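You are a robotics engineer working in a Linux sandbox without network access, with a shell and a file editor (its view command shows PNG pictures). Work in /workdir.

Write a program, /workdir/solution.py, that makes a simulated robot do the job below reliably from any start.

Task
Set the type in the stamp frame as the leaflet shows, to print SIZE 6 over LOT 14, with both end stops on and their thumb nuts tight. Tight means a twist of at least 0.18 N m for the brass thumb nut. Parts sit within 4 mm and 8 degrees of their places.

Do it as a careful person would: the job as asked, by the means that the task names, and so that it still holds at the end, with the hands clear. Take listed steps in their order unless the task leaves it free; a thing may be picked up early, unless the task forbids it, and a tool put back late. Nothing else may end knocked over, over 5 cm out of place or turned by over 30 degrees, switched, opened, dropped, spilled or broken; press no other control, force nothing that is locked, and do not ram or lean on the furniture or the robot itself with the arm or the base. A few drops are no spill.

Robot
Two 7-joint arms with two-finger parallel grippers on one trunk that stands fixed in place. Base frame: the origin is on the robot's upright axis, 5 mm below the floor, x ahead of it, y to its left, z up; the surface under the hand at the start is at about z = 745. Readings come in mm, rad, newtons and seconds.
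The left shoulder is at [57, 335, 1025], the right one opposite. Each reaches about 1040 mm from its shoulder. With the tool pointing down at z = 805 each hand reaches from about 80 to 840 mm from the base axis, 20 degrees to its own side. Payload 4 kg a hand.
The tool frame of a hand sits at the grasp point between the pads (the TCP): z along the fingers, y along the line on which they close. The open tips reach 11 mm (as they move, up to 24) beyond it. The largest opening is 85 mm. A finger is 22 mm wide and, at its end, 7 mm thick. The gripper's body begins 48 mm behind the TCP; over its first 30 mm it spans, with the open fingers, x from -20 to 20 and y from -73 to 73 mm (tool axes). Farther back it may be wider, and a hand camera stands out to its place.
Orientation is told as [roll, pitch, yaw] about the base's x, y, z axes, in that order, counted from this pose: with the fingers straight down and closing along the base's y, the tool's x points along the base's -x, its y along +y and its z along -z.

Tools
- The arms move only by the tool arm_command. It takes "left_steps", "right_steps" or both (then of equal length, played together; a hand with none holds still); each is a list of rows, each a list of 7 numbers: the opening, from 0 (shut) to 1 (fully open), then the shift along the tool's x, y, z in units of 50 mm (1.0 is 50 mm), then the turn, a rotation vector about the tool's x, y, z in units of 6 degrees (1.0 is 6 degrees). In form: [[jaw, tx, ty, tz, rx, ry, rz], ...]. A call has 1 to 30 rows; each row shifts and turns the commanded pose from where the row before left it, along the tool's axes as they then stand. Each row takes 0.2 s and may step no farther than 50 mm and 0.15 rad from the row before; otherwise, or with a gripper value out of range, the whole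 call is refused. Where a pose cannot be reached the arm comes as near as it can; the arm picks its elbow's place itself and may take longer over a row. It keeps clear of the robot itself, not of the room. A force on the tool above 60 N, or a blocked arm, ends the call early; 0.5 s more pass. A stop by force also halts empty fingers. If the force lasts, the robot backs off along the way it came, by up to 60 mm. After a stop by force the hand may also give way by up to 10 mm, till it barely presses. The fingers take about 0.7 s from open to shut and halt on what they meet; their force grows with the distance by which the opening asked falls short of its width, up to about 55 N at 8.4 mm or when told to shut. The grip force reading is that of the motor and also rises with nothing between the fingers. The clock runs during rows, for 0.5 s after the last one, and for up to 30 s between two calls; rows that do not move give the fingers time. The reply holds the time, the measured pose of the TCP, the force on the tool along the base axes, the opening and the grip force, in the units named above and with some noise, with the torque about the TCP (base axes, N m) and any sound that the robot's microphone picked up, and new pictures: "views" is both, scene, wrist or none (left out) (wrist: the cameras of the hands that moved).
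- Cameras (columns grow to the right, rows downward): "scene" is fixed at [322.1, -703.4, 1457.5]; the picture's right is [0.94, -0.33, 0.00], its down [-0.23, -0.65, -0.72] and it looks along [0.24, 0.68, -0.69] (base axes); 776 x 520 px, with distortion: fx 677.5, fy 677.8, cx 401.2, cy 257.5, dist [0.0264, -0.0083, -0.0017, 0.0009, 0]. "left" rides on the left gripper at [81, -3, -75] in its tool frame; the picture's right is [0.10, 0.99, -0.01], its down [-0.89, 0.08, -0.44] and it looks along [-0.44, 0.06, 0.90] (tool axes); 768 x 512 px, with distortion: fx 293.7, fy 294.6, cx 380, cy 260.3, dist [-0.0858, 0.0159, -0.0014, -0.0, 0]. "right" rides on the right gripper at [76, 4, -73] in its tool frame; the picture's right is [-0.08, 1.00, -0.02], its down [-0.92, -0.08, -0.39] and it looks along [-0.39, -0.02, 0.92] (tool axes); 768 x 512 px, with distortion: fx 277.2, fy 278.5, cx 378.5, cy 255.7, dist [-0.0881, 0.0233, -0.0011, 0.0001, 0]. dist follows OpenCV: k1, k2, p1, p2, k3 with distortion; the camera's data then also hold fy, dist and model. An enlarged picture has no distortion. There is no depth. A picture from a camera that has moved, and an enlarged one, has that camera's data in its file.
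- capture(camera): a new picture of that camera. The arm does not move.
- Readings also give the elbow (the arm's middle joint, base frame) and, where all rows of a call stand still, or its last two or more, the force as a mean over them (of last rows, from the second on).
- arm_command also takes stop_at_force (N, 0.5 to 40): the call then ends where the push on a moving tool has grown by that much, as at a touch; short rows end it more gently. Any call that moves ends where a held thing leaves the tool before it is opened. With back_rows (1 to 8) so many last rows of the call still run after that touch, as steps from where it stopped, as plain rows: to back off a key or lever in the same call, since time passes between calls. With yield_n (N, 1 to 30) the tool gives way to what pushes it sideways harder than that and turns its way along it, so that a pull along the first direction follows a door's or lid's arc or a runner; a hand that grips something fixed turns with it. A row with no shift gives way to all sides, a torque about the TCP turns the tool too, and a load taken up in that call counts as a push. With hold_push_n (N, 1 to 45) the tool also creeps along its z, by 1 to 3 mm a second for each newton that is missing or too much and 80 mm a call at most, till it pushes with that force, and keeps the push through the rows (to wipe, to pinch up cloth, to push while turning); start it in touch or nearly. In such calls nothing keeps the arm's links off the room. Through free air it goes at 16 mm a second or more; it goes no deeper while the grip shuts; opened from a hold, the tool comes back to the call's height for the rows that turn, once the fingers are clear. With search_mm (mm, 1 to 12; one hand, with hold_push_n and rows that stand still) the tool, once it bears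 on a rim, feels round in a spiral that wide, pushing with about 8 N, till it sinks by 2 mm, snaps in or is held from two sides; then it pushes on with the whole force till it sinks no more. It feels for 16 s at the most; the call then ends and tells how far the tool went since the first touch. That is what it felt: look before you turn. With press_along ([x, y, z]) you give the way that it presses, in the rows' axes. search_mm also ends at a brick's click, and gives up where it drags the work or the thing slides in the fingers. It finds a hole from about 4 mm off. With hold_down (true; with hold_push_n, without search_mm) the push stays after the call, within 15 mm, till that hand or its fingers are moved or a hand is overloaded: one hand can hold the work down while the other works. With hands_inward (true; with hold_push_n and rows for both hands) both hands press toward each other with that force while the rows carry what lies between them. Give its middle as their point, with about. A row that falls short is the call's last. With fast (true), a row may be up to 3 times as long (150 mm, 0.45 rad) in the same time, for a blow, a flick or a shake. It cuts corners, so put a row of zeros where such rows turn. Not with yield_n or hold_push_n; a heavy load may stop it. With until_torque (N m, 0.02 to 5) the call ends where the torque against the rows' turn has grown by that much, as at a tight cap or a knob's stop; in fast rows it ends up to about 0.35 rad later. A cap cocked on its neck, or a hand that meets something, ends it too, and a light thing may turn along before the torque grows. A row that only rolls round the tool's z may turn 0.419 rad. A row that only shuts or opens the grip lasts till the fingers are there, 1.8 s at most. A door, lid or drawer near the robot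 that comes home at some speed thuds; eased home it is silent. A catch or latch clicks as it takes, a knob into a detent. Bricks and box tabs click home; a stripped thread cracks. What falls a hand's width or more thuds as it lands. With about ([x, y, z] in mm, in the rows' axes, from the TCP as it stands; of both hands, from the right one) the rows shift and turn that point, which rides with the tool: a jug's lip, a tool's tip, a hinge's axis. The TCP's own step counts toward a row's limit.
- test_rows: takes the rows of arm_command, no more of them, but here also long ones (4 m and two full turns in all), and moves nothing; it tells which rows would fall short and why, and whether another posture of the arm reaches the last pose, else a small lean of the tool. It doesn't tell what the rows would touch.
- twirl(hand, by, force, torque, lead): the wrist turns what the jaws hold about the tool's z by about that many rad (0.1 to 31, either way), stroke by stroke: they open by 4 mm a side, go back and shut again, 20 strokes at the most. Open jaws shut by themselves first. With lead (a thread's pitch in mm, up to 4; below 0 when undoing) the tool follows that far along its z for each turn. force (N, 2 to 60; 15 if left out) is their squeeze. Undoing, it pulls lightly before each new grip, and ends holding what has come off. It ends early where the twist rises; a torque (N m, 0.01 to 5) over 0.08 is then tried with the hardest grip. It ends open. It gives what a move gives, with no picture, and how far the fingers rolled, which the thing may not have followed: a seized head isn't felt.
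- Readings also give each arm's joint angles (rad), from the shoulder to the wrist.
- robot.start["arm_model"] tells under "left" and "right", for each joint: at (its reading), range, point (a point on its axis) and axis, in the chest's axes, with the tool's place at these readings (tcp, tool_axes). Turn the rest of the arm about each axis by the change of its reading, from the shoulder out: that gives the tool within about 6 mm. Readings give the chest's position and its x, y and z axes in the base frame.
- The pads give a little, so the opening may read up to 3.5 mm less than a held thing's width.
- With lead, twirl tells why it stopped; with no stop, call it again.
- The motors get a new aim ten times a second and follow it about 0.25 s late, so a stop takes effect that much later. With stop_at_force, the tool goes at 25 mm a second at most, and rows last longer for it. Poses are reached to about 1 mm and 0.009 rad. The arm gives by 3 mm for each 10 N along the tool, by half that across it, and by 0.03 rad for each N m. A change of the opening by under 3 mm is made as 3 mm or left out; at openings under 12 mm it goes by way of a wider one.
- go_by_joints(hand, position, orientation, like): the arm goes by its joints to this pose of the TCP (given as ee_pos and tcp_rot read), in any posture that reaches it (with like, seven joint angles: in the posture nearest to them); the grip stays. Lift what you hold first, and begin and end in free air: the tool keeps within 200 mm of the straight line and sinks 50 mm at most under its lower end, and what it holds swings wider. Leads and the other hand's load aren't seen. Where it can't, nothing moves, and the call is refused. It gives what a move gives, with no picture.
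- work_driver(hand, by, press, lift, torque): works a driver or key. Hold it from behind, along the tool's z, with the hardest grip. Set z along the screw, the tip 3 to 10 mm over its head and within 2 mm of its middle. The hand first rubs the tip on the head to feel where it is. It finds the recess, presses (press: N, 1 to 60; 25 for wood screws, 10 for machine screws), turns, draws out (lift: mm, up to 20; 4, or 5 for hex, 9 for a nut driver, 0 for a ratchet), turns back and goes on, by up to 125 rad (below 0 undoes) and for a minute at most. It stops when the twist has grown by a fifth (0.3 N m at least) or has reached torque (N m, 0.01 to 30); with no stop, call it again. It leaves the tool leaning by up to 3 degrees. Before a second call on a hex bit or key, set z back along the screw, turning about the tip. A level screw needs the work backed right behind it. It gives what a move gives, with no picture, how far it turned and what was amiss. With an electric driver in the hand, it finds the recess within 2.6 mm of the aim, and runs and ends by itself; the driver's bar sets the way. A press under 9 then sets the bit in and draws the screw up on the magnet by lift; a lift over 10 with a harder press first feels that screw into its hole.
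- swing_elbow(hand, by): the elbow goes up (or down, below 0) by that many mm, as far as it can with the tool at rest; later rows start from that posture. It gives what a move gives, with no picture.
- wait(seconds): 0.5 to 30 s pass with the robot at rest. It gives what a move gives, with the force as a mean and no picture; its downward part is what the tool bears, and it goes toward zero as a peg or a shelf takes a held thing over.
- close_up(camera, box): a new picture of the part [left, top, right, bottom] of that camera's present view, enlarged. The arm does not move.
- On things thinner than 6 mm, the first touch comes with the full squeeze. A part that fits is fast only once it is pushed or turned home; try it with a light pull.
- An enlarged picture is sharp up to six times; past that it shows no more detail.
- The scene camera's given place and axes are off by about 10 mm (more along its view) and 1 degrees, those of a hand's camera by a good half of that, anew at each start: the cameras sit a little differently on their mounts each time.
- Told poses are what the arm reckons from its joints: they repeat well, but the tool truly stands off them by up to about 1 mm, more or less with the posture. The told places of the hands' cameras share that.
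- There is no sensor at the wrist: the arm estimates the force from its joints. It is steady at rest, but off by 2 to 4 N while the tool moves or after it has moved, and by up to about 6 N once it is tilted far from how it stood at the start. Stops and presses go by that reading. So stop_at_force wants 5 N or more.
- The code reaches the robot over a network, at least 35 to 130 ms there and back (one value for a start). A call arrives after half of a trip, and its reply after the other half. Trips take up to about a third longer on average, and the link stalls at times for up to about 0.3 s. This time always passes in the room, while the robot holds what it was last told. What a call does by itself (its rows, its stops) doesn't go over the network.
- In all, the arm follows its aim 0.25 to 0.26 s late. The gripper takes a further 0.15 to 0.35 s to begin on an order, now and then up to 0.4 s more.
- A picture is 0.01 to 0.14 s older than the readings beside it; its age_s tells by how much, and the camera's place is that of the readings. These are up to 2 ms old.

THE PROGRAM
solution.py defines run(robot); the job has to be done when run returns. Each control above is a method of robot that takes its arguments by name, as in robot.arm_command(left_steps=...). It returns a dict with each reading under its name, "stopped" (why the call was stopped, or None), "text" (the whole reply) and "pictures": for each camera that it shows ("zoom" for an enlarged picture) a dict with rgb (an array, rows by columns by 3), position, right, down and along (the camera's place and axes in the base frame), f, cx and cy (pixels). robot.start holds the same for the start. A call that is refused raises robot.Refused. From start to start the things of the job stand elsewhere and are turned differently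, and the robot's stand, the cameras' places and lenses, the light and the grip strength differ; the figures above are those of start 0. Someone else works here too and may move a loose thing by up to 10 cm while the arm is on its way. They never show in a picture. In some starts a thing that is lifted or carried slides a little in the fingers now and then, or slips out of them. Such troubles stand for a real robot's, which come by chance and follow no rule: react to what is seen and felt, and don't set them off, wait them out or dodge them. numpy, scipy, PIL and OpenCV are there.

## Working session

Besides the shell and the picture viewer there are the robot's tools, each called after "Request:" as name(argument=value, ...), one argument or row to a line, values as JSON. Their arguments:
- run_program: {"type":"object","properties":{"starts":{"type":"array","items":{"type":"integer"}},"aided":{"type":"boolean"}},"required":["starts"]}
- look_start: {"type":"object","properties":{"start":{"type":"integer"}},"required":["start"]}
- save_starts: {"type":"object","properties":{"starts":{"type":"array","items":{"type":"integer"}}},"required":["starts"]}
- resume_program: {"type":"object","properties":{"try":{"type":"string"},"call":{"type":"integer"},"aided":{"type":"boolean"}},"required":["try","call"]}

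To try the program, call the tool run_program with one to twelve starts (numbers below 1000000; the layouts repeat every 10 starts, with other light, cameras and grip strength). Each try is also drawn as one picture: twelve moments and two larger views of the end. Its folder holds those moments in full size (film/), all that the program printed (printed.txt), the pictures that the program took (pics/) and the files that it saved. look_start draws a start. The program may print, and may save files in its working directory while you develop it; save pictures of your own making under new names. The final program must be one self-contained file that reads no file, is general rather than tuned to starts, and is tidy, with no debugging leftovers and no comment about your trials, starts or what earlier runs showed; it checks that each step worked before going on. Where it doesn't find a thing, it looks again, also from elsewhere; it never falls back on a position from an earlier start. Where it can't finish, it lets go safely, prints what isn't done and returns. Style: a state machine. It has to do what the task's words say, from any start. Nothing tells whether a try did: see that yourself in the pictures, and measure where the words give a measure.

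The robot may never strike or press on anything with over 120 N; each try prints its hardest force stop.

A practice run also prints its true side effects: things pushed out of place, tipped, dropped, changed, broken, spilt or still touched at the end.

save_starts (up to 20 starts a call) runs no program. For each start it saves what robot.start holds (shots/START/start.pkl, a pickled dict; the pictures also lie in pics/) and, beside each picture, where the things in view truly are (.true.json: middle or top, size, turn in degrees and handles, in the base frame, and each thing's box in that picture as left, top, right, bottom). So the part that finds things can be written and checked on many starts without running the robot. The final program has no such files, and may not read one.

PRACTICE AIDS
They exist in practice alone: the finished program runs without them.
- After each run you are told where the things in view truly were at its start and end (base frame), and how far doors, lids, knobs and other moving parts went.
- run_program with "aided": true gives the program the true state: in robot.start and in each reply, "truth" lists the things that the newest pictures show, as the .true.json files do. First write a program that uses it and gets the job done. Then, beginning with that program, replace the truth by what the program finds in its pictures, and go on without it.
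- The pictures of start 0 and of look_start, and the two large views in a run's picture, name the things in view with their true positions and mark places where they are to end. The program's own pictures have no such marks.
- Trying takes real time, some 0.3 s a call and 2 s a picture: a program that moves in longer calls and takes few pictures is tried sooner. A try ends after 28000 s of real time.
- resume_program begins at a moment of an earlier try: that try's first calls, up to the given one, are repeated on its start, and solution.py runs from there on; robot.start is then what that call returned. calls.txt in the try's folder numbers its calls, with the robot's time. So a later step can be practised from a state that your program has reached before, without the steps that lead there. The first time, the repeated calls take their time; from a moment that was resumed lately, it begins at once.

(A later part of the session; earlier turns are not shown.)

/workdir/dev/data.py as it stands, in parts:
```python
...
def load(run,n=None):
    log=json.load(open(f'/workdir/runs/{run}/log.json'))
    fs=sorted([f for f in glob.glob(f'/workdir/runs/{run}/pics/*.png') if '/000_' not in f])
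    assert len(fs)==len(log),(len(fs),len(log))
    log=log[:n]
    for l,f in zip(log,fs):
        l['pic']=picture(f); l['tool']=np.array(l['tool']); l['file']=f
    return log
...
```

Request:
run_program(
  starts=[36,45,58,55,47,50,41,53],
  aided=true,
)

```text
start 36: the program ran to its end; ended at 994 s after 519 calls; force stops 0; side effects: none; picture: runs/023_start36/film.png
truly, at the start (base frame, mm): stamp frame middle [541.0, 72.0, 761.0], turned -169.0 degrees; letter s block middle [842.0, -97.0, 746.0], turned 88.0 degrees; letter i block middle [615.0, -88.0, 757.0], turned 81.0 degrees; letter z block middle [743.0, -163.0, 757.0], turned -121.0 degrees; letter e block middle [524.0, 313.0, 748.0], turned -114.0 degrees; wide spacer middle [678.0, 419.0, 755.0], turned 99.0 degrees; figure six block middle [709.0, -316.0, 748.0], turned -40.0 degrees; letter l block middle [830.0, 380.0, 748.0], turned 10.0 degrees; letter o block middle [457.0, 231.0, 748.0], turned 2.0 degrees; letter t block middle [757.0, 421.0, 757.0], turned -20.0 degrees; narrow spacer middle [583.0, -37.0, 746.0], turned 9.0 degrees; figure one block middle [708.0, 110.0, 748.0], turned 165.0 degrees; figure four block middle [508.0, -197.0, 748.0], turned -34.0 degrees; end stop middle [424.0, 285.0, 746.0], turned -11.0 degrees; end stop middle [768.0, 133.0, 746.0], turned -26.0 degrees; brass thumb nut middle [614.0, 393.0, 750.0], turned 178.0 degrees
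truly, at the end (base frame, mm): stamp frame middle [541.0, 73.0, 761.0], turned -169.0 degrees; letter s block middle [481.0, 29.0, 763.0], turned -169.0 degrees; letter i block middle [497.0, 32.0, 763.0], turned 11.0 degrees; letter z block middle [513.0, 35.0, 763.0], turned -169.0 degrees; letter e block middle [533.0, 39.0, 763.0], turned -169.0 degrees; wide spacer middle [555.0, 43.0, 761.0], turned -169.0 degrees; figure six block middle [578.0, 48.0, 763.0], turned -169.0 degrees; letter l block middle [467.0, 90.0, 763.0], turned -169.0 degrees; letter o block middle [489.0, 95.0, 763.0], turned 11.0 degrees; letter t block middle [513.0, 100.0, 763.0], turned -169.0 degrees; narrow spacer middle [531.0, 104.0, 761.0], turned 11.0 degrees; figure one block middle [546.0, 106.0, 763.0], turned -169.0 degrees; figure four block middle [565.0, 111.0, 763.0], turned -169.0 degrees; end stop middle [609.0, 54.0, 761.0], turned 11.0 degrees; end stop middle [596.0, 116.0, 761.0], turned 12.0 degrees; brass thumb nut middle [608.0, 54.0, 778.0], turned 49.0 degrees
SIZE 6 over LOT 14 is set and both nuts are tight.

start 45: the program ran to its end; ended at 1109 s after 556 calls; force stops 0; side effects: none; picture: runs/023_start45/film.png
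truly, at the start (base frame, mm): stamp frame middle [518.0, 16.0, 761.0], turned -30.0 degrees; letter s block middle [675.0, 8.0, 749.0], turned -54.0 degrees; letter i block middle [453.0, 155.0, 749.0], turned 92.0 degrees; letter z block middle [574.0, 127.0, 757.0], turned -66.0 degrees; letter e block middle [576.0, 198.0, 757.0], turned -28.0 degrees; wide spacer middle [664.0, -184.0, 755.0], turned 63.0 degrees; figure six block middle [711.0, 254.0, 757.0], turned -55.0 degrees; letter l block middle [781.0, -36.0, 749.0], turned -74.0 degrees; letter o block middle [565.0, -254.0, 754.0], turned 56.0 degrees; letter t block middle [717.0, 348.0, 749.0], turned -71.0 degrees; narrow spacer middle [631.0, -249.0, 755.0], turned -114.0 degrees; figure one block middle [820.0, 266.0, 749.0], turned -135.0 degrees; figure four block middle [533.0, -169.0, 749.0], turned -80.0 degrees; end stop middle [686.0, 187.0, 755.0], turned -112.0 degrees; end stop middle [728.0, -233.0, 755.0], turned 73.0 degrees; brass thumb nut middle [500.0, 245.0, 743.0], turned 27.0 degrees
truly, at the end (base frame, mm): stamp frame middle [519.0, 16.0, 761.0], turned -30.0 degrees; letter s block middle [588.0, 11.0, 763.0], turned -30.0 degrees; letter i block middle [575.0, 18.0, 763.0], turned 150.0 degrees; letter z block middle [561.0, 25.0, 763.0], turned -30.0 degrees; letter e block middle [545.0, 35.0, 763.0], turned -30.0 degrees; wide spacer middle [528.0, 45.0, 761.0], turned 150.0 degrees; figure six block middle [509.0, 56.0, 763.0], turned -30.0 degrees; letter l block middle [560.0, -40.0, 763.0], turned -30.0 degrees; letter o block middle [542.0, -30.0, 763.0], turned 150.0 degrees; letter t block middle [523.0, -19.0, 763.0], turned -30.0 degrees; narrow spacer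 middle [508.0, -11.0, 761.0], turned -30.0 degrees; figure one block middle [496.0, -4.0, 763.0], turned -30.0 degrees; figure four block middle [480.0, 5.0, 763.0], turned -30.0 degrees; end stop middle [486.0, 69.0, 761.0], turned -30.0 degrees; end stop middle [455.0, 19.0, 761.0], turned 150.0 degrees; brass thumb nut middle [456.0, 19.0, 776.0], turned -127.0 degrees
SIZE 6 over LOT 14 is set and both nuts are tight.

start 58: the program ran to its end; ended at 1092 s after 515 calls; force stops 0; side effects: none; picture: runs/023_start58/film.png
truly, at the start (base frame, mm): stamp frame middle [578.0, 139.0, 763.0], turned -73.0 degrees; letter s block middle [575.0, -138.0, 759.0], turned -162.0 degrees; letter i block middle [772.0, 63.0, 751.0], turned -168.0 degrees; letter z block middle [723.0, -247.0, 751.0], turned -19.0 degrees; letter e block middle [705.0, 199.0, 751.0], turned 17.0 degrees; wide spacer middle [525.0, 320.0, 753.0], turned 27.0 degrees; figure six block middle [444.0, -109.0, 751.0], turned 49.0 degrees; letter l block middle [648.0, 348.0, 759.0], turned -33.0 degrees; letter o block middle [525.0, -44.0, 751.0], turned -169.0 degrees; letter t block middle [717.0, 140.0, 751.0], turned -147.0 degrees; narrow spacer middle [836.0, -211.0, 749.0], turned 100.0 degrees; figure one block middle [783.0, 183.0, 751.0], turned -134.0 degrees; figure four block middle [723.0, -145.0, 759.0], turned 14.0 degrees; end stop middle [700.0, 381.0, 757.0], turned 35.0 degrees; end stop middle [856.0, -143.0, 749.0], turned -176.0 degrees; brass thumb nut middle [582.0, 440.0, 753.0], turned 123.0 degrees
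truly, at the end (base frame, mm): stamp frame middle [579.0, 139.0, 763.0], turned -72.0 degrees; letter s block middle [628.0, 86.0, 766.0], turned 108.0 degrees; letter i block middle [624.0, 101.0, 766.0], turned -72.0 degrees; letter z block middle [619.0, 117.0, 766.0], turned 108.0 degrees; letter e block middle [613.0, 135.0, 766.0], turned -72.0 degrees; wide spacer middle [606.0, 155.0, 764.0], turned -72.0 degrees; figure six block middle [599.0, 178.0, 766.0], turned -72.0 degrees; letter l block middle [571.0, 66.0, 766.0], turned -72.0 degrees; letter o block middle [564.0, 87.0, 766.0], turned -72.0 degrees; letter t block middle [556.0, 109.0, 766.0], turned -72.0 degrees; narrow spacer middle [551.0, 126.0, 764.0], turned 108.0 degrees; figure one block middle [547.0, 140.0, 766.0], turned -72.0 degrees; figure four block middle [540.0, 158.0, 766.0], turned -72.0 degrees; end stop middle [590.0, 206.0, 764.0], turned -72.0 degrees; end stop middle [532.0, 186.0, 764.0], turned -72.0 degrees; brass thumb nut middle [590.0, 205.0, 780.0], turned -51.0 degrees
SIZE 6 over LOT 14 is set and both nuts are tight.

start 55: the program ran to its end; ended at 1109 s after 556 calls; force stops 0; side effects: none; picture: runs/023_start55/film.png
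truly, at the start (base frame, mm): stamp frame middle [518.0, 16.0, 761.0], turned -30.0 degrees; letter s block middle [675.0, 8.0, 749.0], turned -54.0 degrees; letter i block middle [453.0, 155.0, 749.0], turned 92.0 degrees; letter z block middle [574.0, 127.0, 757.0], turned -66.0 degrees; letter e block middle [576.0, 198.0, 757.0], turned -28.0 degrees; wide spacer middle [664.0, -184.0, 755.0], turned 63.0 degrees; figure six block middle [711.0, 254.0, 757.0], turned -55.0 degrees; letter l block middle [781.0, -36.0, 749.0], turned -74.0 degrees; letter o block middle [565.0, -254.0, 754.0], turned 56.0 degrees; letter t block middle [717.0, 348.0, 749.0], turned -71.0 degrees; narrow spacer middle [631.0, -249.0, 755.0], turned -114.0 degrees; figure one block middle [820.0, 266.0, 749.0], turned -135.0 degrees; figure four block middle [533.0, -169.0, 749.0], turned -80.0 degrees; end stop middle [686.0, 187.0, 755.0], turned -112.0 degrees; end stop middle [728.0, -233.0, 755.0], turned 73.0 degrees; brass thumb nut middle [500.0, 245.0, 743.0], turned 27.0 degrees
truly, at the end (base frame, mm): stamp frame middle [519.0, 17.0, 761.0], turned -30.0 degrees; letter s block middle [587.0, 11.0, 763.0], turned -30.0 degrees; letter i block middle [575.0, 18.0, 763.0], turned 150.0 degrees; letter z block middle [561.0, 26.0, 763.0], turned -30.0 degrees; letter e block middle [545.0, 35.0, 763.0], turned -30.0 degrees; wide spacer middle [528.0, 46.0, 761.0], turned -30.0 degrees; figure six block middle [509.0, 56.0, 763.0], turned -30.0 degrees; letter l block middle [560.0, -40.0, 763.0], turned -30.0 degrees; letter o block middle [542.0, -30.0, 763.0], turned 150.0 degrees; letter t block middle [523.0, -19.0, 763.0], turned -30.0 degrees; narrow spacer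 middle [508.0, -10.0, 761.0], turned -30.0 degrees; figure one block middle [496.0, -4.0, 763.0], turned -30.0 degrees; figure four block middle [480.0, 5.0, 763.0], turned -30.0 degrees; end stop middle [485.0, 70.0, 761.0], turned -30.0 degrees; end stop middle [457.0, 19.0, 761.0], turned 150.0 degrees; brass thumb nut middle [485.0, 70.0, 776.0], turned 164.0 degrees
SIZE 6 over LOT 14 is set and both nuts are tight.

start 47: the program ran to its end; ended at 1282 s after 560 calls; force stops 0; side effects: none; picture: runs/023_start47/film.png
truly, at the start (base frame, mm): stamp frame middle [550.0, 64.0, 761.0], turned -86.0 degrees; letter s block middle [708.0, -12.0, 750.0], turned -61.0 degrees; letter i block middle [775.0, 142.0, 750.0], turned -10.0 degrees; letter z block middle [688.0, 313.0, 757.0], turned -136.0 degrees; letter e block middle [674.0, -74.0, 757.0], turned -113.0 degrees; wide spacer middle [721.0, 66.0, 748.0], turned 73.0 degrees; figure six block middle [453.0, -95.0, 750.0], turned 31.0 degrees; letter l block middle [411.0, 165.0, 750.0], turned -143.0 degrees; letter o block middle [783.0, -235.0, 750.0], turned -31.0 degrees; letter t block middle [523.0, 294.0, 750.0], turned -113.0 degrees; narrow spacer middle [764.0, -107.0, 748.0], turned 29.0 degrees; figure one block middle [737.0, 308.0, 757.0], turned -17.0 degrees; figure four block middle [507.0, -305.0, 750.0], turned -167.0 degrees; end stop middle [698.0, 203.0, 756.0], turned -1.0 degrees; end stop middle [449.0, 58.0, 748.0], turned -78.0 degrees; brass thumb nut middle [777.0, 255.0, 744.0], turned -83.0 degrees
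truly, at the end (base frame, mm): stamp frame middle [563.0, 59.0, 761.0], turned -94.0 degrees; letter s block middle [588.0, -5.0, 764.0], turned -94.0 degrees; letter i block middle [589.0, 9.0, 764.0], turned -94.0 degrees; letter z block middle [590.0, 25.0, 764.0], turned -94.0 degrees; letter e block middle [591.0, 43.0, 764.0], turned -94.0 degrees; wide spacer middle [592.0, 63.0, 762.0], turned 86.0 degrees; figure six block middle [594.0, 86.0, 764.0], turned -94.0 degrees; letter l block middle [529.0, -2.0, 764.0], turned -94.0 degrees; letter o block middle [530.0, 18.0, 764.0], turned 86.0 degrees; letter t block middle [532.0, 40.0, 764.0], turned -94.0 degrees; narrow spacer middle [534.0, 57.0, 762.0], turned -94.0 degrees; figure one block middle [535.0, 70.0, 764.0], turned -94.0 degrees; figure four block middle [536.0, 89.0, 764.0], turned -94.0 degrees; end stop middle [596.0, 113.0, 762.0], turned -94.0 degrees; end stop middle [538.0, 116.0, 762.0], turned -94.0 degrees; brass thumb nut middle [596.0, 113.0, 777.0], turned 27.0 degrees
Not done: thumb nut, thumb nut

start 50: the program ran to its end; ended at 1754 s after 761 calls; force stops 0; side effects: none; picture: runs/023_start50/film.png
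truly, at the start (base frame, mm): stamp frame middle [558.0, 12.0, 770.0], turned -88.0 degrees; letter s block middle [678.0, -339.0, 765.0], turned 113.0 degrees; letter i block middle [456.0, 116.0, 757.0], turned 155.0 degrees; letter z block middle [433.0, 49.0, 757.0], turned 27.0 degrees; letter e block middle [799.0, 149.0, 757.0], turned 173.0 degrees; wide spacer middle [836.0, 228.0, 755.0], turned 87.0 degrees; figure six block middle [411.0, -153.0, 757.0], turned 68.0 degrees; letter l block middle [737.0, 110.0, 765.0], turned -10.0 degrees; letter o block middle [689.0, -36.0, 757.0], turned 147.0 degrees; letter t block middle [699.0, 39.0, 757.0], turned -177.0 degrees; narrow spacer middle [746.0, -15.0, 755.0], turned 106.0 degrees; figure one block middle [711.0, 269.0, 765.0], turned 42.0 degrees; figure four block middle [444.0, -46.0, 757.0], turned -81.0 degrees; end stop middle [775.0, 281.0, 762.0], turned 8.0 degrees; end stop middle [497.0, -342.0, 755.0], turned -90.0 degrees; brass thumb nut middle [751.0, 182.0, 758.0], turned -99.0 degrees
truly, at the end (base frame, mm): stamp frame middle [578.0, 4.0, 770.0], turned -99.0 degrees; letter s block middle [597.0, -67.0, 772.0], turned 80.0 degrees; letter i block middle [600.0, -52.0, 772.0], turned 80.0 degrees; letter z block middle [603.0, -35.0, 772.0], turned -100.0 degrees; letter e block middle [606.0, -15.0, 772.0], turned -100.0 degrees; wide spacer middle [610.0, 6.0, 770.0], turned -100.0 degrees; figure six block middle [614.0, 30.0, 772.0], turned -100.0 degrees; letter l block middle [535.0, -58.0, 772.0], turned -99.0 degrees; letter o block middle [539.0, -37.0, 772.0], turned 81.0 degrees; letter t block middle [543.0, -12.0, 772.0], turned -99.0 degrees; narrow spacer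 middle [546.0, 6.0, 770.0], turned 81.0 degrees; figure one block middle [548.0, 20.0, 772.0], turned -99.0 degrees; figure four block middle [551.0, 40.0, 772.0], turned -99.0 degrees; end stop middle [557.0, 71.0, 770.0], turned -99.0 degrees; end stop middle [619.0, 61.0, 770.0], turned -100.0 degrees; brass thumb nut middle [751.0, 182.0, 758.0], turned -99.0 degrees
Not done: thumb nut, thumb nut

start 41: the program ran to its end; ended at 1187 s after 590 calls; force stops 0; side effects: none; picture: runs/023_start41/film.png
truly, at the start (base frame, mm): stamp frame middle [544.0, -19.0, 770.0], turned -90.0 degrees; letter s block middle [876.0, -205.0, 757.0], turned -65.0 degrees; letter i block middle [650.0, 3.0, 757.0], turned 33.0 degrees; letter z block middle [739.0, -162.0, 765.0], turned -13.0 degrees; letter e block middle [697.0, 232.0, 765.0], turned 92.0 degrees; wide spacer middle [618.0, 315.0, 763.0], turned 52.0 degrees; figure six block middle [715.0, 38.0, 757.0], turned 5.0 degrees; letter l block middle [657.0, 85.0, 757.0], turned -24.0 degrees; letter o block middle [494.0, 184.0, 757.0], turned -157.0 degrees; letter t block middle [582.0, 155.0, 762.0], turned -54.0 degrees; narrow spacer middle [652.0, -62.0, 755.0], turned 12.0 degrees; figure one block middle [694.0, 315.0, 765.0], turned -88.0 degrees; figure four block middle [769.0, -251.0, 765.0], turned -64.0 degrees; end stop middle [771.0, 161.0, 763.0], turned 127.0 degrees; end stop middle [537.0, -328.0, 755.0], turned -177.0 degrees; brass thumb nut middle [662.0, 309.0, 759.0], turned -36.0 degrees
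truly, at the end (base frame, mm): stamp frame middle [544.0, -19.0, 770.0], turned -90.0 degrees; letter s block middle [578.0, -88.0, 773.0], turned -90.0 degrees; letter i block middle [578.0, -72.0, 773.0], turned -90.0 degrees; letter z block middle [577.0, -55.0, 773.0], turned 90.0 degrees; letter e block middle [577.0, -34.0, 773.0], turned -90.0 degrees; wide spacer middle [577.0, -11.0, 771.0], turned -90.0 degrees; figure six block middle [577.0, 13.0, 773.0], turned -90.0 degrees; letter l block middle [512.0, -90.0, 773.0], turned -90.0 degrees; letter o block middle [513.0, -68.0, 773.0], turned -90.0 degrees; letter t block middle [512.0, -42.0, 773.0], turned -90.0 degrees; narrow spacer middle [512.0, -23.0, 771.0], turned 90.0 degrees; figure one block middle [512.0, -8.0, 773.0], turned -90.0 degrees; figure four block middle [512.0, 12.0, 773.0], turned -90.0 degrees; end stop middle [511.0, 45.0, 771.0], turned 91.0 degrees; end stop middle [577.0, 45.0, 771.0], turned -90.0 degrees; brass thumb nut middle [577.0, 44.0, 788.0], turned -96.0 degrees
SIZE 6 over LOT 14 is set and both nuts are tight.

start 53: the program ran to its end; ended at 1129 s after 583 calls; force stops 0; side effects: none; picture: runs/023_start53/film.png
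truly, at the start (base frame, mm): stamp frame middle [593.0, 96.0, 767.0], turned -82.0 degrees; letter s block middle [725.0, 105.0, 754.0], turned -81.0 degrees; letter i block middle [729.0, -9.0, 754.0], turned 22.0 degrees; letter z block middle [584.0, -277.0, 754.0], turned 96.0 degrees; letter e block middle [600.0, 348.0, 762.0], turned 39.0 degrees; wide spacer middle [733.0, 52.0, 753.0], turned -89.0 degrees; figure six block middle [633.0, 240.0, 762.0], turned 67.0 degrees; letter l block middle [828.0, 364.0, 754.0], turned -58.0 degrees; letter o block middle [405.0, 20.0, 754.0], turned -140.0 degrees; letter t block middle [682.0, 374.0, 762.0], turned 88.0 degrees; narrow spacer middle [774.0, -180.0, 753.0], turned 110.0 degrees; figure one block middle [724.0, 154.0, 754.0], turned -176.0 degrees; figure four block middle [824.0, -195.0, 754.0], turned -7.0 degrees; end stop middle [430.0, 231.0, 753.0], turned -122.0 degrees; end stop middle [392.0, -48.0, 753.0], turned 158.0 degrees; brass thumb nut middle [526.0, 322.0, 756.0], turned 47.0 degrees
truly, at the end (base frame, mm): stamp frame middle [593.0, 96.0, 767.0], turned -82.0 degrees; letter s block middle [633.0, 36.0, 769.0], turned -82.0 degrees; letter i block middle [630.0, 51.0, 769.0], turned 98.0 degrees; letter z block middle [628.0, 67.0, 769.0], turned 98.0 degrees; letter e block middle [625.0, 86.0, 769.0], turned -82.0 degrees; wide spacer middle [623.0, 107.0, 767.0], turned -82.0 degrees; figure six block middle [619.0, 130.0, 769.0], turned -82.0 degrees; letter l block middle [572.0, 26.0, 769.0], turned -82.0 degrees; letter o block middle [570.0, 47.0, 769.0], turned -82.0 degrees; letter t block middle [566.0, 70.0, 769.0], turned -82.0 degrees; narrow spacer middle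 [563.0, 88.0, 767.0], turned 98.0 degrees; figure one block middle [562.0, 102.0, 769.0], turned -82.0 degrees; figure four block middle [559.0, 121.0, 769.0], turned -82.0 degrees; end stop middle [555.0, 151.0, 767.0], turned -81.0 degrees; end stop middle [615.0, 159.0, 767.0], turned -82.0 degrees; brass thumb nut middle [555.0, 150.0, 783.0], turned -81.0 degrees
SIZE 6 over LOT 14 is set and both nuts are tight.
```

```bash
cd /workdir; for s in 36 45 58 55 47 50 41 53; do echo == $s; grep -E "UNW|felt|twirl|press " runs/023_start$s/log.txt | cut -c1-210 | head -40; done
```

```text
== 36
   1 #0 UNWIND left [2.423, -0.813, 1.401, 1.525, 0.81, 1.724, 2.203] 1.169508353407879
   6 #0 UNWOUND [-0.332, 0.41, -0.805, 1.496, 0.304, 1.365, 2.642] 0.3874209139796115
 558 #142   press [ 0.1 -0.1  1.1]
 562 #143   felt 0.3
 649 #143   twirl [ 0.5  0.4 -2.2] [1.0, 0.5, -0.6] [-4.5, -5.3, 17.3] {'t': 599.0, 'fingers rolled': 16.232, 'strokes': 6}
 661 #144   felt 0.6
 771 #144   twirl [ 0.5  0.7 -2.4] [1.8, 0.5, -1.5] [-4.5, -5.0, 18.5] {'stopped': 'the twist at the wrist rose to the torque asked for', 't': 683.6, 'fingers rolled': 15.568, 'strokes': 7}
 790 #144   twirl [-0.4  0.2  0.4] [1.2, -0.1, -2.3] [-4.2, -4.8, 18.4] {'stopped': 'the twist at the wrist rose to the torque asked for', 't': 695.3, 'fingers rolled': 0.017, 'strokes': 2}
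 843 #154   press [ 0.9 -0.9 -2. ]
 848 #155   felt 0.2
 965 #155   twirl [ 1.9 -0.3 -1.2] [1.9, 0.0, -1.1] [-4.9, -4.5, 18.0] {'t': 821.1, 'fingers rolled': 13.439, 'strokes': 5}
 975 #156   felt 0.2
1097 #156   twirl [ 1.4  0.2 -1.8] [1.4, 1.0, -2.0] [-4.6, -3.8, 18.2] {'t': 894.3, 'fingers rolled': 13.439, 'strokes': 5}
1110 #157   felt 0.1
1205 #157   twirl [ 0.8  0.  -0.4] [1.6, 0.0, -1.1] [-4.3, -3.0, 17.9] {'stopped': 'the twist at the wrist rose to the torque asked for', 't': 946.9, 'fingers rolled': 5.236, 'strokes': 4}
1230 #157   twirl [-0.2  0.1  0. ] [2.5, 0.2, -0.6] [-4.2, -2.9, 18.0] {'stopped': 'the twist at the wrist rose to the torque asked for', 't': 960.1, 'fingers rolled': 0.105, 'strokes': 2}
== 45
   1 #0 UNWIND left [2.328, -0.775, 1.391, 1.569, 0.768, 1.696, 2.255] 1.1185008900029758
   6 #0 UNWOUND [-0.344, 0.408, -0.82, 1.499, 0.305, 1.361, 2.646] 0.39151409065074294
 529 #145   press [0.2 0.1 1. ]
 534 #146   felt 0.3
 631 #146   twirl [-0.3  0.1 -1.2] [2.4, -0.2, 0.1] [-2.7, -2.6, 18.1] {'t': 613.7, 'fingers rolled': 16.93, 'strokes': 6}
 640 #147   felt 0.5
 735 #147   twirl [ 0.3 -0.2 -1. ] [2.1, -0.7, 1.8] [-2.1, -2.3, 17.9] {'t': 685.1, 'fingers rolled': 13.788, 'strokes': 5}
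 745 #148   felt 0.1
 856 #148   twirl [-0.7  0.8 -0.6] [2.2, -0.3, 2.0] [-1.7, -1.9, 17.7] {'stopped': 'the twist at the wrist rose to the torque asked for', 't': 759.9, 'fingers rolled': 10.856, 'strokes': 6}
 877 #148   twirl [-0.2  0.3  0.4] [1.4, -0.1, -0.8] [-1.6, -1.8, 17.7] {'stopped': 'the twist at the wrist rose to the torque asked for', 't': 771.1, 'fingers rolled': 0.017, 'strokes': 2}
 930 #158   press [-0.   0.3  1.2]
 936 #159   felt 0.8
1053 #159   twirl [ 2.3 -1.8 -2.5] [1.7, -0.3, 0.6] [-5.2, -4.2, 17.6] {'t': 892.0, 'fingers rolled': 16.057, 'strokes': 6}
1068 #160   felt 1.1
1182 #160   twirl [ 0.4 -1.3 -2.8] [2.2, 1.5, 0.9] [-4.5, -3.6, 17.2] {'t': 967.9, 'fingers rolled': 16.057, 'strokes': 6}
1197 #161   felt 0.6
1292 #161   twirl [ 0.5 -0.3  0.9] [0.5, -0.1, 0.4] [-3.7, -3.2, 17.1] {'stopped': 'the twist at the wrist rose to the torque asked for', 't': 1034.5, 'fingers rolled': 9.093, 'strokes': 6}
1295 #161   twirl [-0.4 -1.7  4.5] [2.2, 0.9, 2.0] [-3.9, -3.4, 17.0] {'stopped': 'the grip shut on nothing', 't': 1036.0, 'fingers rolled': 0.0, 'strokes': 0}
1303 #162   felt 1.0
1329 #162   twirl [-0.4  1.  -0.6] [1.2, -1.1, 0.7] [-4.2, -3.9, 18.6] {'stopped': 'the twist at the wrist rose to the torque asked for', 't': 1059.0, 'fingers rolled': 0.175, 'strokes': 2}
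1348 #162   twirl [ 0.2 -0.5  0.3] [3.1, 1.6, 2.5] [-4.1, -3.9, 18.7] {'stopped': 'the twist at the wrist rose to the torque asked for', 't': 1070.7, 'fingers rolled': 0.0, 'strokes': 2}
== 58
 565 #137   press [-0.6  0.3  2.2]
 570 #138   felt 0.2
 662 #138   twirl [ 0.1  0.2 -2.1] [0.8, -0.3, -0.9] [-2.5, -2.9, 17.7] {'t': 624.0, 'fingers rolled': 15.184, 'strokes': 6}
 674 #139   felt 0.6
 770 #139   twirl [-0.9  0.6 -2. ] [-1.6, 0.1, -0.4] [-2.5, -2.8, 17.5] {'t': 701.8, 'fingers rolled': 15.184, 'strokes': 6}
 784 #140   felt 0.1
 870 #140   twirl [-0.7 -0.  -2. ] [0.8, -0.9, -0.7] [-2.0, -2.0, 17.1] {'stopped': 'the twist at the wrist rose to the torque asked for', 't': 759.2, 'fingers rolled': 8.465, 'strokes': 5}
 893 #140   twirl [-1.3 -0.2  0.7] [0.9, -0.1, -0.8] [-2.0, -1.9, 17.1] {'stopped': 'the twist at the wrist rose to the torque asked for', 't': 771.1, 'fingers rolled': 0.017, 'strokes': 2}
 949 #150   press [ 0.7 -0.1  2.7]
 955 #151   felt -0.0
1069 #151   twirl [-0.  -0.1 -2.8] [-0.4, -0.5, -0.2] [-5.0, -2.4, 17.9] {'t': 896.3, 'fingers rolled': 13.614, 'strokes': 5}
1080 #152   felt 0.5
1195 #152   twirl [ 0.   0.2 -0.8] [-0.1, -0.3, -0.5] [-3.5, -2.2, 17.6] {'t': 966.9, 'fingers rolled': 13.614, 'strokes': 5}
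1206 #153   felt -0.2
1315 #153   twirl [-0.8 -0.1 -1.2] [-1.3, -1.2, -1.0] [-3.0, -1.6, 17.2] {'stopped': 'the twist at the wrist rose to the torque asked for', 't': 1044.9, 'fingers rolled': 11.606, 'strokes': 6}
1335 #153   twirl [ 0.  -0.8 -0.1] [-1.1, -0.1, -0.6] [-2.9, -1.4, 17.2] {'stopped': 'the twist at the wrist rose to the torque asked for', 't': 1057.1, 'fingers rolled': 0.017, 'strokes': 2}
== 55
 546 #149   press [0.2 0.8 0.7]
 551 #150   felt -0.1
 644 #150   twirl [ 1.3  0.2 -1.8] [-1.0, -0.7, 1.2] [-3.7, -2.5, 18.1] {'t': 625.5, 'fingers rolled': 16.406, 'strokes': 6}
 657 #151   felt -0.8
 766 #151   twirl [ 0.2  0.5 -1.9] [-0.9, -1.2, 1.4] [-2.9, -1.9, 17.7] {'t': 704.7, 'fingers rolled': 16.406, 'strokes': 6}
 784 #152   felt -0.2
 886 #152   twirl [-0.6  0.3  0.2] [0.0, -2.3, -0.1] [-2.5, -1.5, 17.5] {'stopped': 'the twist at the wrist rose to the torque asked for', 't': 769.2, 'fingers rolled': 8.552, 'strokes': 6}
 908 #152   twirl [0.7 1.  0.1] [-2.5, -1.1, 1.4] [-2.4, -1.5, 17.5] {'stopped': 'the twist at the wrist rose to the torque asked for', 't': 780.7, 'fingers rolled': 0.017, 'strokes': 2}
 964 #162   press [ 0.3  0.6 -1.6]
 969 #163   felt -0.1
1110 #163   twirl [ 0.9 -0.  -2. ] [-1.0, -0.7, 1.1] [-3.7, -3.4, 17.1] {'t': 917.7, 'fingers rolled': 16.581, 'strokes': 6}
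1121 #164   felt 0.0
1251 #164   twirl [ 1.2 -0.4 -2.3] [-1.3, -1.2, 0.9] [-3.1, -2.9, 16.9] {'t': 1000.0, 'fingers rolled': 16.581, 'strokes': 6}
1259 #165   felt -0.2
1342 #165   twirl [-0.5  0.6  0.3] [-1.0, 1.1, 0.3] [-2.1, -2.4, 17.9] {'stopped': 'the twist at the wrist rose to the torque asked for', 't': 1063.0, 'fingers rolled': 8.517, 'strokes': 5}
1361 #165   twirl [0.3 1.  0.4] [-0.9, 0.2, 0.9] [-2.1, -2.4, 17.9] {'stopped': 'the twist at the wrist rose to the torque asked for', 't': 1074.9, 'fingers rolled': 0.017, 'strokes': 2}
== 47
 506 #134   press [0.6 1.  2.5]
 511 #135   felt -0.5
 609 #135   twirl [ 0.9  1.1 -0. ] [0.2, -0.6, -1.2] [-4.7, -4.8, 17.8] {'t': 549.5, 'fingers rolled': 14.835, 'strokes': 6}
 620 #136   felt -0.4
 723 #136   twirl [ 0.1  1.3 -1.4] [-1.0, 0.2, -0.5] [-2.9, -3.5, 17.0] {'t': 623.1, 'fingers rolled': 14.661, 'strokes': 6}
 738 #137   felt -0.2
 819 #137   twirl [-0.5  0.9 -0.4] [-1.8, 0.6, -0.6] [-3.2, -3.9, 18.4] {'stopped': 'the twist at the wrist rose to the torque asked for', 't': 674.9, 'fingers rolled': 5.637, 'strokes': 5}
 832 #137   twirl [ 0.5 -0.1  0.5] [-1.6, -2.8, -1.4] [-3.2, -3.8, 18.3] {'t': 681.2, 'fingers rolled': 0.995, 'strokes': 1}
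 841 #138   felt -0.4
 870 #138   twirl [ 0.4 -0.1  0.3] [-2.0, -0.7, -2.8] [-3.1, -3.6, 18.2] {'stopped': 'the twist at the wrist rose to the torque asked for', 't': 703.5, 'fingers rolled': 0.192, 'strokes': 2}
 883 #138   twirl [ 0.7 -0.3  0. ] [-0.9, -0.9, -1.7] [-3.0, -3.6, 18.2] {'t': 710.8, 'fingers rolled': 0.995, 'strokes': 1}
 895 #139   felt -0.3
1025 #139   twirl [-0.2 -0.1  2.7] [-0.9, -1.3, -0.2] [-2.6, -3.2, 17.7] {'t': 794.6, 'fingers rolled': 6.58, 'strokes': 10}
1034 #140   felt -0.7
1170 #140   twirl [0.6 1.6 2.1] [-1.4, -1.2, -0.7] [-2.6, -3.2, 17.5] {'t': 870.7, 'fingers rolled': 6.615, 'strokes': 9}
1180 #141   felt -0.5
1296 #141   twirl [1.5 0.7 2.3] [-1.8, -0.1, -2.6] [-2.1, -3.1, 17.4] {'stopped': 'the twist at the wrist rose to the torque asked for', 't': 952.4, 'fingers rolled': 5.637, 'strokes': 10}
1306 #141   twirl [0.5 0.3 0.1] [0.0, -0.3, -0.4] [-2.0, -3.1, 17.4] {'t': 959.3, 'fingers rolled': 0.995, 'strokes': 1}
1313 #142   felt -0.6
1400 #142   twirl [-0.2  1.8  0.4] [-1.5, -0.7, 0.1] [-1.9, -3.1, 17.3] {'t': 1028.9, 'fingers rolled': 10.001, 'strokes': 6}
1408 #143   felt -0.5
1435 #143   twirl [-0.9  0.8  0.4] [0.3, -0.2, -1.0] [-1.7, -2.8, 17.2] {'stopped': 'the twist at the wrist rose to the torque asked for', 't': 1054.4, 'fingers rolled': 0.785, 'strokes': 2}
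1445 #143   twirl [ 0.6 -0.6  0.1] [-0.9, -0.5, 0.2] [-1.6, -2.8, 17.2] {'t': 1061.4, 'fingers rolled': 0.995, 'strokes': 1}
1452 #144   felt -0.5
1477 #144   twirl [-0.7  0.8  0.4] [-1.7, -0.1, -1.3] [-1.5, -3.0, 17.0] {'stopped': 'the twist at the wrist rose to the torque asked for', 't': 1087.0, 'fingers rolled': 0.785, 'strokes': 2}
1488 #144   twirl [0.9 0.  0.1] [-0.4, -0.2, -0.2] [-1.6, -3.1, 17.2] {'t': 1094.2, 'fingers rolled': 0.995, 'strokes': 1}
1495 #145   felt -0.5
1590 #145   twirl [-1.   0.9  1.1] [-1.4, -0.5, 0.1] [-1.4, -2.9, 17.1] {'t': 1167.7, 'fingers rolled': 5.428, 'strokes': 8}
1597 #146   felt 0.1
1629 #146   twirl [ 0.1  6.9 -4.6] [-1.2, -0.7, -2.3] [0.2, -8.7, 17.7] {'stopped': 'the grip shut on nothing', 't': 1194.6, 'fingers rolled': 0.0, 'strokes': 0}
== 50
 711 #188   press [-0.4 -0.1  2.9]
 716 #189   felt 0.4
 818 #189   twirl [ 1.1 -0.7 -2. ] [-0.5, 1.2, 0.1] [-2.1, -2.7, 17.5] {'t': 803.0, 'fingers rolled': 13.788, 'strokes': 5}
 827 #190   felt 0.3
 931 #190   twirl [-1.   1.3 -1.8] [0.0, 0.3, -0.1] [-1.6, -2.3, 17.0] {'t': 874.6, 'fingers rolled': 13.614, 'strokes': 5}
 940 #191   felt 0.3
1043 #191   twirl [-0.2  0.4 -1.1] [0.2, -1.1, 0.1] [-1.4, -2.0, 18.3] {'t': 947.2, 'fingers rolled': 13.614, 'strokes': 5}
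1053 #192   felt 0.7
1109 #192   twirl [-0.6  0.3  0.4] [-0.2, 0.7, 0.1] [-1.8, -2.2, 18.5] {'stopped': 'the twist at the wrist rose to the torque asked for', 't': 986.9, 'fingers rolled': 3.299, 'strokes': 3}
1124 #192   twirl [0.6 0.  0.5] [-0.4, -0.9, 0.2] [-1.8, -2.1, 18.5] {'t': 994.2, 'fingers rolled': 0.995, 'strokes': 1}
1133 #193   felt 0.4
1249 #193   twirl [-0.6  0.7  2.4] [-0.7, 0.0, -0.7] [-1.4, -2.1, 18.5] {'t': 1067.3, 'fingers rolled': 4.538, 'strokes': 8}
1259 #194   felt 0.5
1358 #194   twirl [0.2 2.5 0.4] [-0.7, -0.6, 0.7] [-0.9, -1.5, 18.5] {'t': 1148.8, 'fingers rolled': 7.522, 'strokes': 7}
1367 #195   felt 0.8
1459 #195   twirl [-3.6 12.8 -0.3] [-0.7, -0.7, 0.7] [0.9, -0.9, 17.4] {'stopped': 'it turns too hard, or the strokes slip, at about 0.26 N m', 't': 1222.0, 'fingers rolled': 3.962, 'strokes': 7}
1531 #211   press [-0.2 -0.   2.6]
1535 #212   felt 0.7
1628 #212   twirl [ -2.3  15.4 -10.4] [-1.4, -1.2, -1.2] [-2.6, -5.8, 18.1] {'stopped': 'the grip shut on nothing', 't': 1385.2, 'fingers rolled': 4.398, 'strokes': 5}
1712 #228   press [-0.6  0.8  2.3]
1717 #229   felt 0.0
1762 #229   twirl [ 0.6 -0.2  0.5] [-0.4, -0.3, -0.4] [-3.0, -1.9, 18.5] {'stopped': 'the twist at the wrist rose to the torque asked for', 't': 1517.3, 'fingers rolled': 1.798, 'strokes': 3}
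1783 #229   twirl [ 0.2  0.5 -1.2] [-2.1, 0.5, 1.0] [-2.9, -1.7, 18.4] {'t': 1531.3, 'fingers rolled': 0.995, 'strokes': 2}
1792 #230   felt 0.2
1912 #230   twirl [0.5 0.3 2.2] [0.0, 1.0, 0.7] [-1.6, -1.2, 18.0] {'t': 1614.4, 'fingers rolled': 8.866, 'strokes': 8}
1919 #231   felt -0.1
2000 #231   twirl [-0.1 -0.4  1.6] [-0.5, 0.0, 0.2] [-1.4, -1.2, 17.7] {'stopped': 'the twist at the wrist rose to the torque asked for', 't': 1676.4, 'fingers rolled': 5.271, 'strokes': 5}
2011 #231   twirl [ 0.2  0.1 -0.2] [0.2, 0.7, 0.0] [-1.3, -1.0, 17.7] {'t': 1683.4, 'fingers rolled': 0.995, 'strokes': 1}
2019 #232   felt -0.1
2075 #232   twirl [-1.   1.2  1.2] [-0.6, 0.8, 0.3] [-1.1, -1.0, 17.6] {'stopped': 'the twist at the wrist rose to the torque asked for', 't': 1727.5, 'fingers rolled': 1.187, 'strokes': 4}
2086 #232   twirl [0.9 0.4 0.1] [-0.4, -1.2, 0.1] [-1.1, -1.0, 17.5] {'t': 1734.5, 'fingers rolled': 0.995, 'strokes': 1}
== 41
 624 #165   press [-0.4 -0.9  2.9]
 630 #166   felt -0.3
 721 #166   twirl [ 1.8  0.3 -1. ] [-2.7, 0.1, 3.2] [1.1, -1.8, 17.2] {'t': 694.4, 'fingers rolled': 14.486, 'strokes': 6}
 731 #167   felt 0.1
 841 #167   twirl [ 0.1  0.5 -0.9] [-0.9, -0.5, 2.4] [1.9, -1.1, 17.2] {'t': 771.2, 'fingers rolled': 14.486, 'strokes': 6}
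 853 #168   felt 0.1
 945 #168   twirl [ 0.6  1.  -1.5] [-2.0, 0.5, 2.8] [1.9, -0.9, 17.3] {'stopped': 'the twist at the wrist rose to the torque asked for', 't': 839.6, 'fingers rolled': 8.884, 'strokes': 6}
 964 #168   twirl [-0.9 -0.1  0.5] [-2.0, 0.2, 2.6] [2.1, -0.9, 17.3] {'stopped': 'the twist at the wrist rose to the torque asked for', 't': 852.2, 'fingers rolled': 0.122, 'strokes': 2}
1020 #178   press [-0.4 -0.1  2.7]
1026 #179   felt 0.4
1148 #179   twirl [ 0.2  0.8 -2.7] [-1.8, 0.3, 1.7] [-3.0, -4.0, 17.9] {'t': 981.9, 'fingers rolled': 13.439, 'strokes': 5}
1159 #180   felt 0.4
1271 #180   twirl [ 0.1  0.1 -1.4] [-2.7, 0.4, 2.2] [-2.2, -3.7, 17.5] {'t': 1055.3, 'fingers rolled': 13.439, 'strokes': 5}
1280 #181   felt 1.0
1387 #181   twirl [-0.7  1.2 -1.6] [-2.5, 0.7, 2.1] [-1.4, -3.5, 17.0] {'stopped': 'the twist at the wrist rose to the torque asked for', 't': 1134.6, 'fingers rolled': 11.205, 'strokes': 6}
1405 #181   twirl [0.  0.  0.2] [-2.1, -0.3, 3.5] [-1.5, -3.6, 17.1] {'stopped': 'the twist at the wrist rose to the torque asked for', 't': 1146.9, 'fingers rolled': 0.017, 'strokes': 2}
== 53
 673 #167   press [0.4 0.2 1.6]
 679 #168   felt 0.4
 811 #168   twirl [-1.1  1.2 -2. ] [-0.6, -1.5, -0.1] [-5.4, -3.2, 17.6] {'t': 756.5, 'fingers rolled': 17.628, 'strokes': 6}
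 833 #169   felt -0.3
 969 #169   twirl [-0.7 -0.4 -0.9] [0.3, -1.5, -1.5] [-4.5, -2.4, 17.2] {'stopped': 'the twist at the wrist rose to the torque asked for', 't': 847.6, 'fingers rolled': 15.429, 'strokes': 7}
 990 #169   twirl [-0.2  0.1 -0.5] [1.2, -0.2, -0.2] [-4.6, -2.3, 17.1] {'stopped': 'the twist at the wrist rose to the torque asked for', 't': 859.3, 'fingers rolled': 0.017, 'strokes': 2}
1044 #179   press [ 0.2 -0.1  2. ]
1051 #180   felt 0.7
1196 #180   twirl [-0.3  1.3 -1.4] [-0.3, 0.4, -2.2] [-5.0, -2.2, 18.2] {'t': 986.4, 'fingers rolled': 17.453, 'strokes': 6}
1216 #181   felt 0.5
1360 #181   twirl [-0.8  0.9 -1.2] [0.0, 0.7, -0.1] [-4.5, -2.0, 17.6] {'stopped': 'the twist at the wrist rose to the torque asked for', 't': 1084.2, 'fingers rolled': 15.446, 'strokes': 8}
1382 #181   twirl [ 0.1 -0.3  0.5] [-0.4, -1.5, -0.5] [-4.6, -2.0, 17.8] {'stopped': 'the twist at the wrist rose to the torque asked for', 't': 1098.4, 'fingers rolled': 0.75, 'strokes': 2}
```

```bash
cd /workdir; cat > /tmp/n.py <<'E'
import pickle,sys,numpy as np
r,lo=sys.argv[1],int(sys.argv[2])
f=open('runs/'+r+'/rec.pkl','rb')
first=True
while True:
    try: c=pickle.load(f)
    except EOFError: break
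    if c[0]=='truth' and c[1]>=lo:
        print(c[1],[(t['name'][:6],np.round(t['centre'],1).tolist(),round(t['yaw'],1)) for t in c[2] if 'nut' in t['name'] or 'frame' in t['name']])
        if first:
            for t in c[2]:
                if 'nut' in t['name']: print(t); first=False
E
python3 /tmp/n.py 023_start47 134 | head -20; python3 /tmp/n.py 023_start50 188 | head -12; cat dev/x_nut.py; grep -n twirl runs/023_start47/calls.txt | head -30
```

```text
134 [('stamp ', [550.0, 64.0, 761.0], -86.0), ('brass ', [576.0, 122.0, 782.0], -110.0)]
{'name': 'brass thumb nut', 'centre': [576.0, 122.0, 782.0], 'size': [24.0, 24.0, 11.0], 'yaw': -110.0, 'tilt': 0, 'foot_top_z': [776.0, 788.0]}
135 [('stamp ', [550.0, 64.0, 761.0], -86.0), ('brass ', [576.0, 122.0, 780.0], 117.0)]
136 [('stamp ', [551.0, 64.0, 761.0], -86.0), ('brass ', [576.0, 122.0, 778.0], -8.0)]
137 [('stamp ', [551.0, 64.0, 761.0], -86.0), ('brass ', [576.0, 122.0, 777.0], 59.0)]
138 [('stamp ', [551.0, 64.0, 761.0], -86.0), ('brass ', [576.0, 123.0, 777.0], 57.0)]
139 [('stamp ', [551.0, 64.0, 761.0], -86.0), ('brass ', [576.0, 123.0, 777.0], 51.0)]
140 [('stamp ', [551.0, 64.0, 761.0], -86.0), ('brass ', [576.0, 123.0, 777.0], 47.0)]
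141 [('stamp ', [552.0, 65.0, 761.0], -86.0), ('brass ', [577.0, 123.0, 777.0], 42.0)]
142 [('stamp ', [552.0, 65.0, 761.0], -86.0), ('brass ', [577.0, 123.0, 777.0], 39.0)]
143 [('stamp ', [552.0, 65.0, 761.0], -86.0), ('brass ', [577.0, 123.0, 777.0], 38.0)]
144 [('stamp ', [552.0, 65.0, 761.0], -86.0), ('brass ', [577.0, 123.0, 777.0], 37.0)]
145 [('stamp ', [552.0, 65.0, 761.0], -86.0), ('brass ', [577.0, 123.0, 777.0], 35.0)]
146 [('stamp ', [563.0, 59.0, 761.0], -94.0), ('brass ', [596.0, 113.0, 777.0], 27.0)]
147 [('stamp ', [563.0, 59.0, 761.0], -94.0), ('brass ', [596.0, 113.0, 777.0], 27.0)]
148 [('stamp ', [563.0, 59.0, 761.0], -94.0), ('brass ', [596.0, 113.0, 777.0], 27.0)]
149 [('stamp ', [563.0, 59.0, 761.0], -94.0), ('brass ', [596.0, 113.0, 777.0], 27.0)]
150 [('stamp ', [563.0, 59.0, 761.0], -94.0), ('brass ', [596.0, 113.0, 777.0], 27.0)]
151 [('stamp ', [563.0, 59.0, 761.0], -94.0), ('brass ', [596.0, 113.0, 777.0], 27.0)]
152 [('stamp ', [563.0, 59.0, 761.0], -94.0), ('brass ', [596.0, 113.0, 777.0], 27.0)]
188 [('stamp ', [558.0, 12.0, 770.0], -87.0), ('brass ', [751.0, 182.0, 758.0], -99.0)]
{'name': 'brass thumb nut', 'centre': [751.0, 182.0, 758.0], 'size': [26.0, 26.0, 12.0], 'yaw': -99.0, 'tilt': 0, 'foot_top_z': [752.0, 765.0]}
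189 [('stamp ', [558.0, 12.0, 770.0], -87.0), ('brass ', [751.0, 182.0, 758.0], -99.0)]
190 [('stamp ', [558.0, 12.0, 770.0], -87.0), ('brass ', [751.0, 182.0, 758.0], -99.0)]
191 [('stamp ', [558.0, 12.0, 770.0], -87.0), ('brass ', [751.0, 182.0, 758.0], -99.0)]
192 [('stamp ', [558.0, 12.0, 770.0], -87.0), ('brass ', [751.0, 182.0, 758.0], -99.0)]
193 [('stamp ', [558.0, 12.0, 770.0], -87.0), ('brass ', [751.0, 182.0, 758.0], -99.0)]
194 [('stamp ', [558.0, 12.0, 770.0], -87.0), ('brass ', [751.0, 182.0, 758.0], -99.0)]
195 [('stamp ', [566.0, 11.0, 770.0], -92.0), ('brass ', [751.0, 182.0, 758.0], -99.0)]
196 [('stamp ', [566.0, 11.0, 770.0], -92.0), ('brass ', [751.0, 182.0, 758.0], -99.0)]
197 [('stamp ', [566.0, 11.0, 770.0], -92.0), ('brass ', [751.0, 182.0, 758.0], -99.0)]
198 [('stamp ', [566.0, 11.0, 770.0], -92.0), ('brass ', [751.0, 182.0, 758.0], -99.0)]
def run(robot):
    L,R=Arm(robot,'left'),Arm(robot,'right')
    import pickle
    out=[]
    for a in (L,R): a.mount,a.cast=np.eye(4),0
    def shot(a,p,r=20):
        v=a.look(); px=v.project(p+corners(-r*np.ones(3),r*np.ones(3))*0.7)
        box=np.clip([px.min(0),px.max(0)],0,v.size).ravel()
        z=robot.close_up(camera=a.name,box=[int(b) for b in box])['pictures']['zoom']
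        out.append((z,a.name,a.pose,R.pose,R.width))
    p=np.array([562.1,-182.5,759.4])
    R.move(pose(p+(0,0,90),TOOL_DOWN),opening=36,rest=1)
    R.move(pose(p+(0,0,20.0),TOOL_DOWN),step=15,rest=1)
    R.set_opening(0)
    R.move(pose((540,-40,950),TOOL_DOWN),rest=1)
    shot(R,apply(R.pose,(0,0,20.0)))
    L.move(pose((540,160,930),turn(np.pi/2*Z)@TOOL_DOWN),rest=1)
    L.move(pose((540,70,925),turn(-0.55*X)@turn(-np.pi/2*Z)@TOOL_DOWN),rest=1)
    for a in (-0.4,0.0,0.15,0.3,0.6,1.0):
        R.move(pose((540,-40,930),turn(a*X)@TOOL_DOWN@turn(np.pi/2*Z)),rest=1)
        shot(L,apply(R.pose,(0,0,20.0)),25)
    pickle.dump(out,open('nut.pkl','wb'))
398:398 549.5 s twirl
409:409 623.1 s twirl
420:420 674.9 s twirl
421:421 681.2 s twirl
432:432 703.5 s twirl
433:433 710.8 s twirl
444:444 794.6 s twirl
455:455 870.7 s twirl
464:464 952.4 s twirl
465:465 959.3 s twirl
476:476 1028.9 s twirl
487:487 1054.4 s twirl
488:488 1061.4 s twirl
499:499 1087.0 s twirl
500:500 1094.2 s twirl
511:511 1167.7 s twirl
522:522 1194.6 s twirl
```

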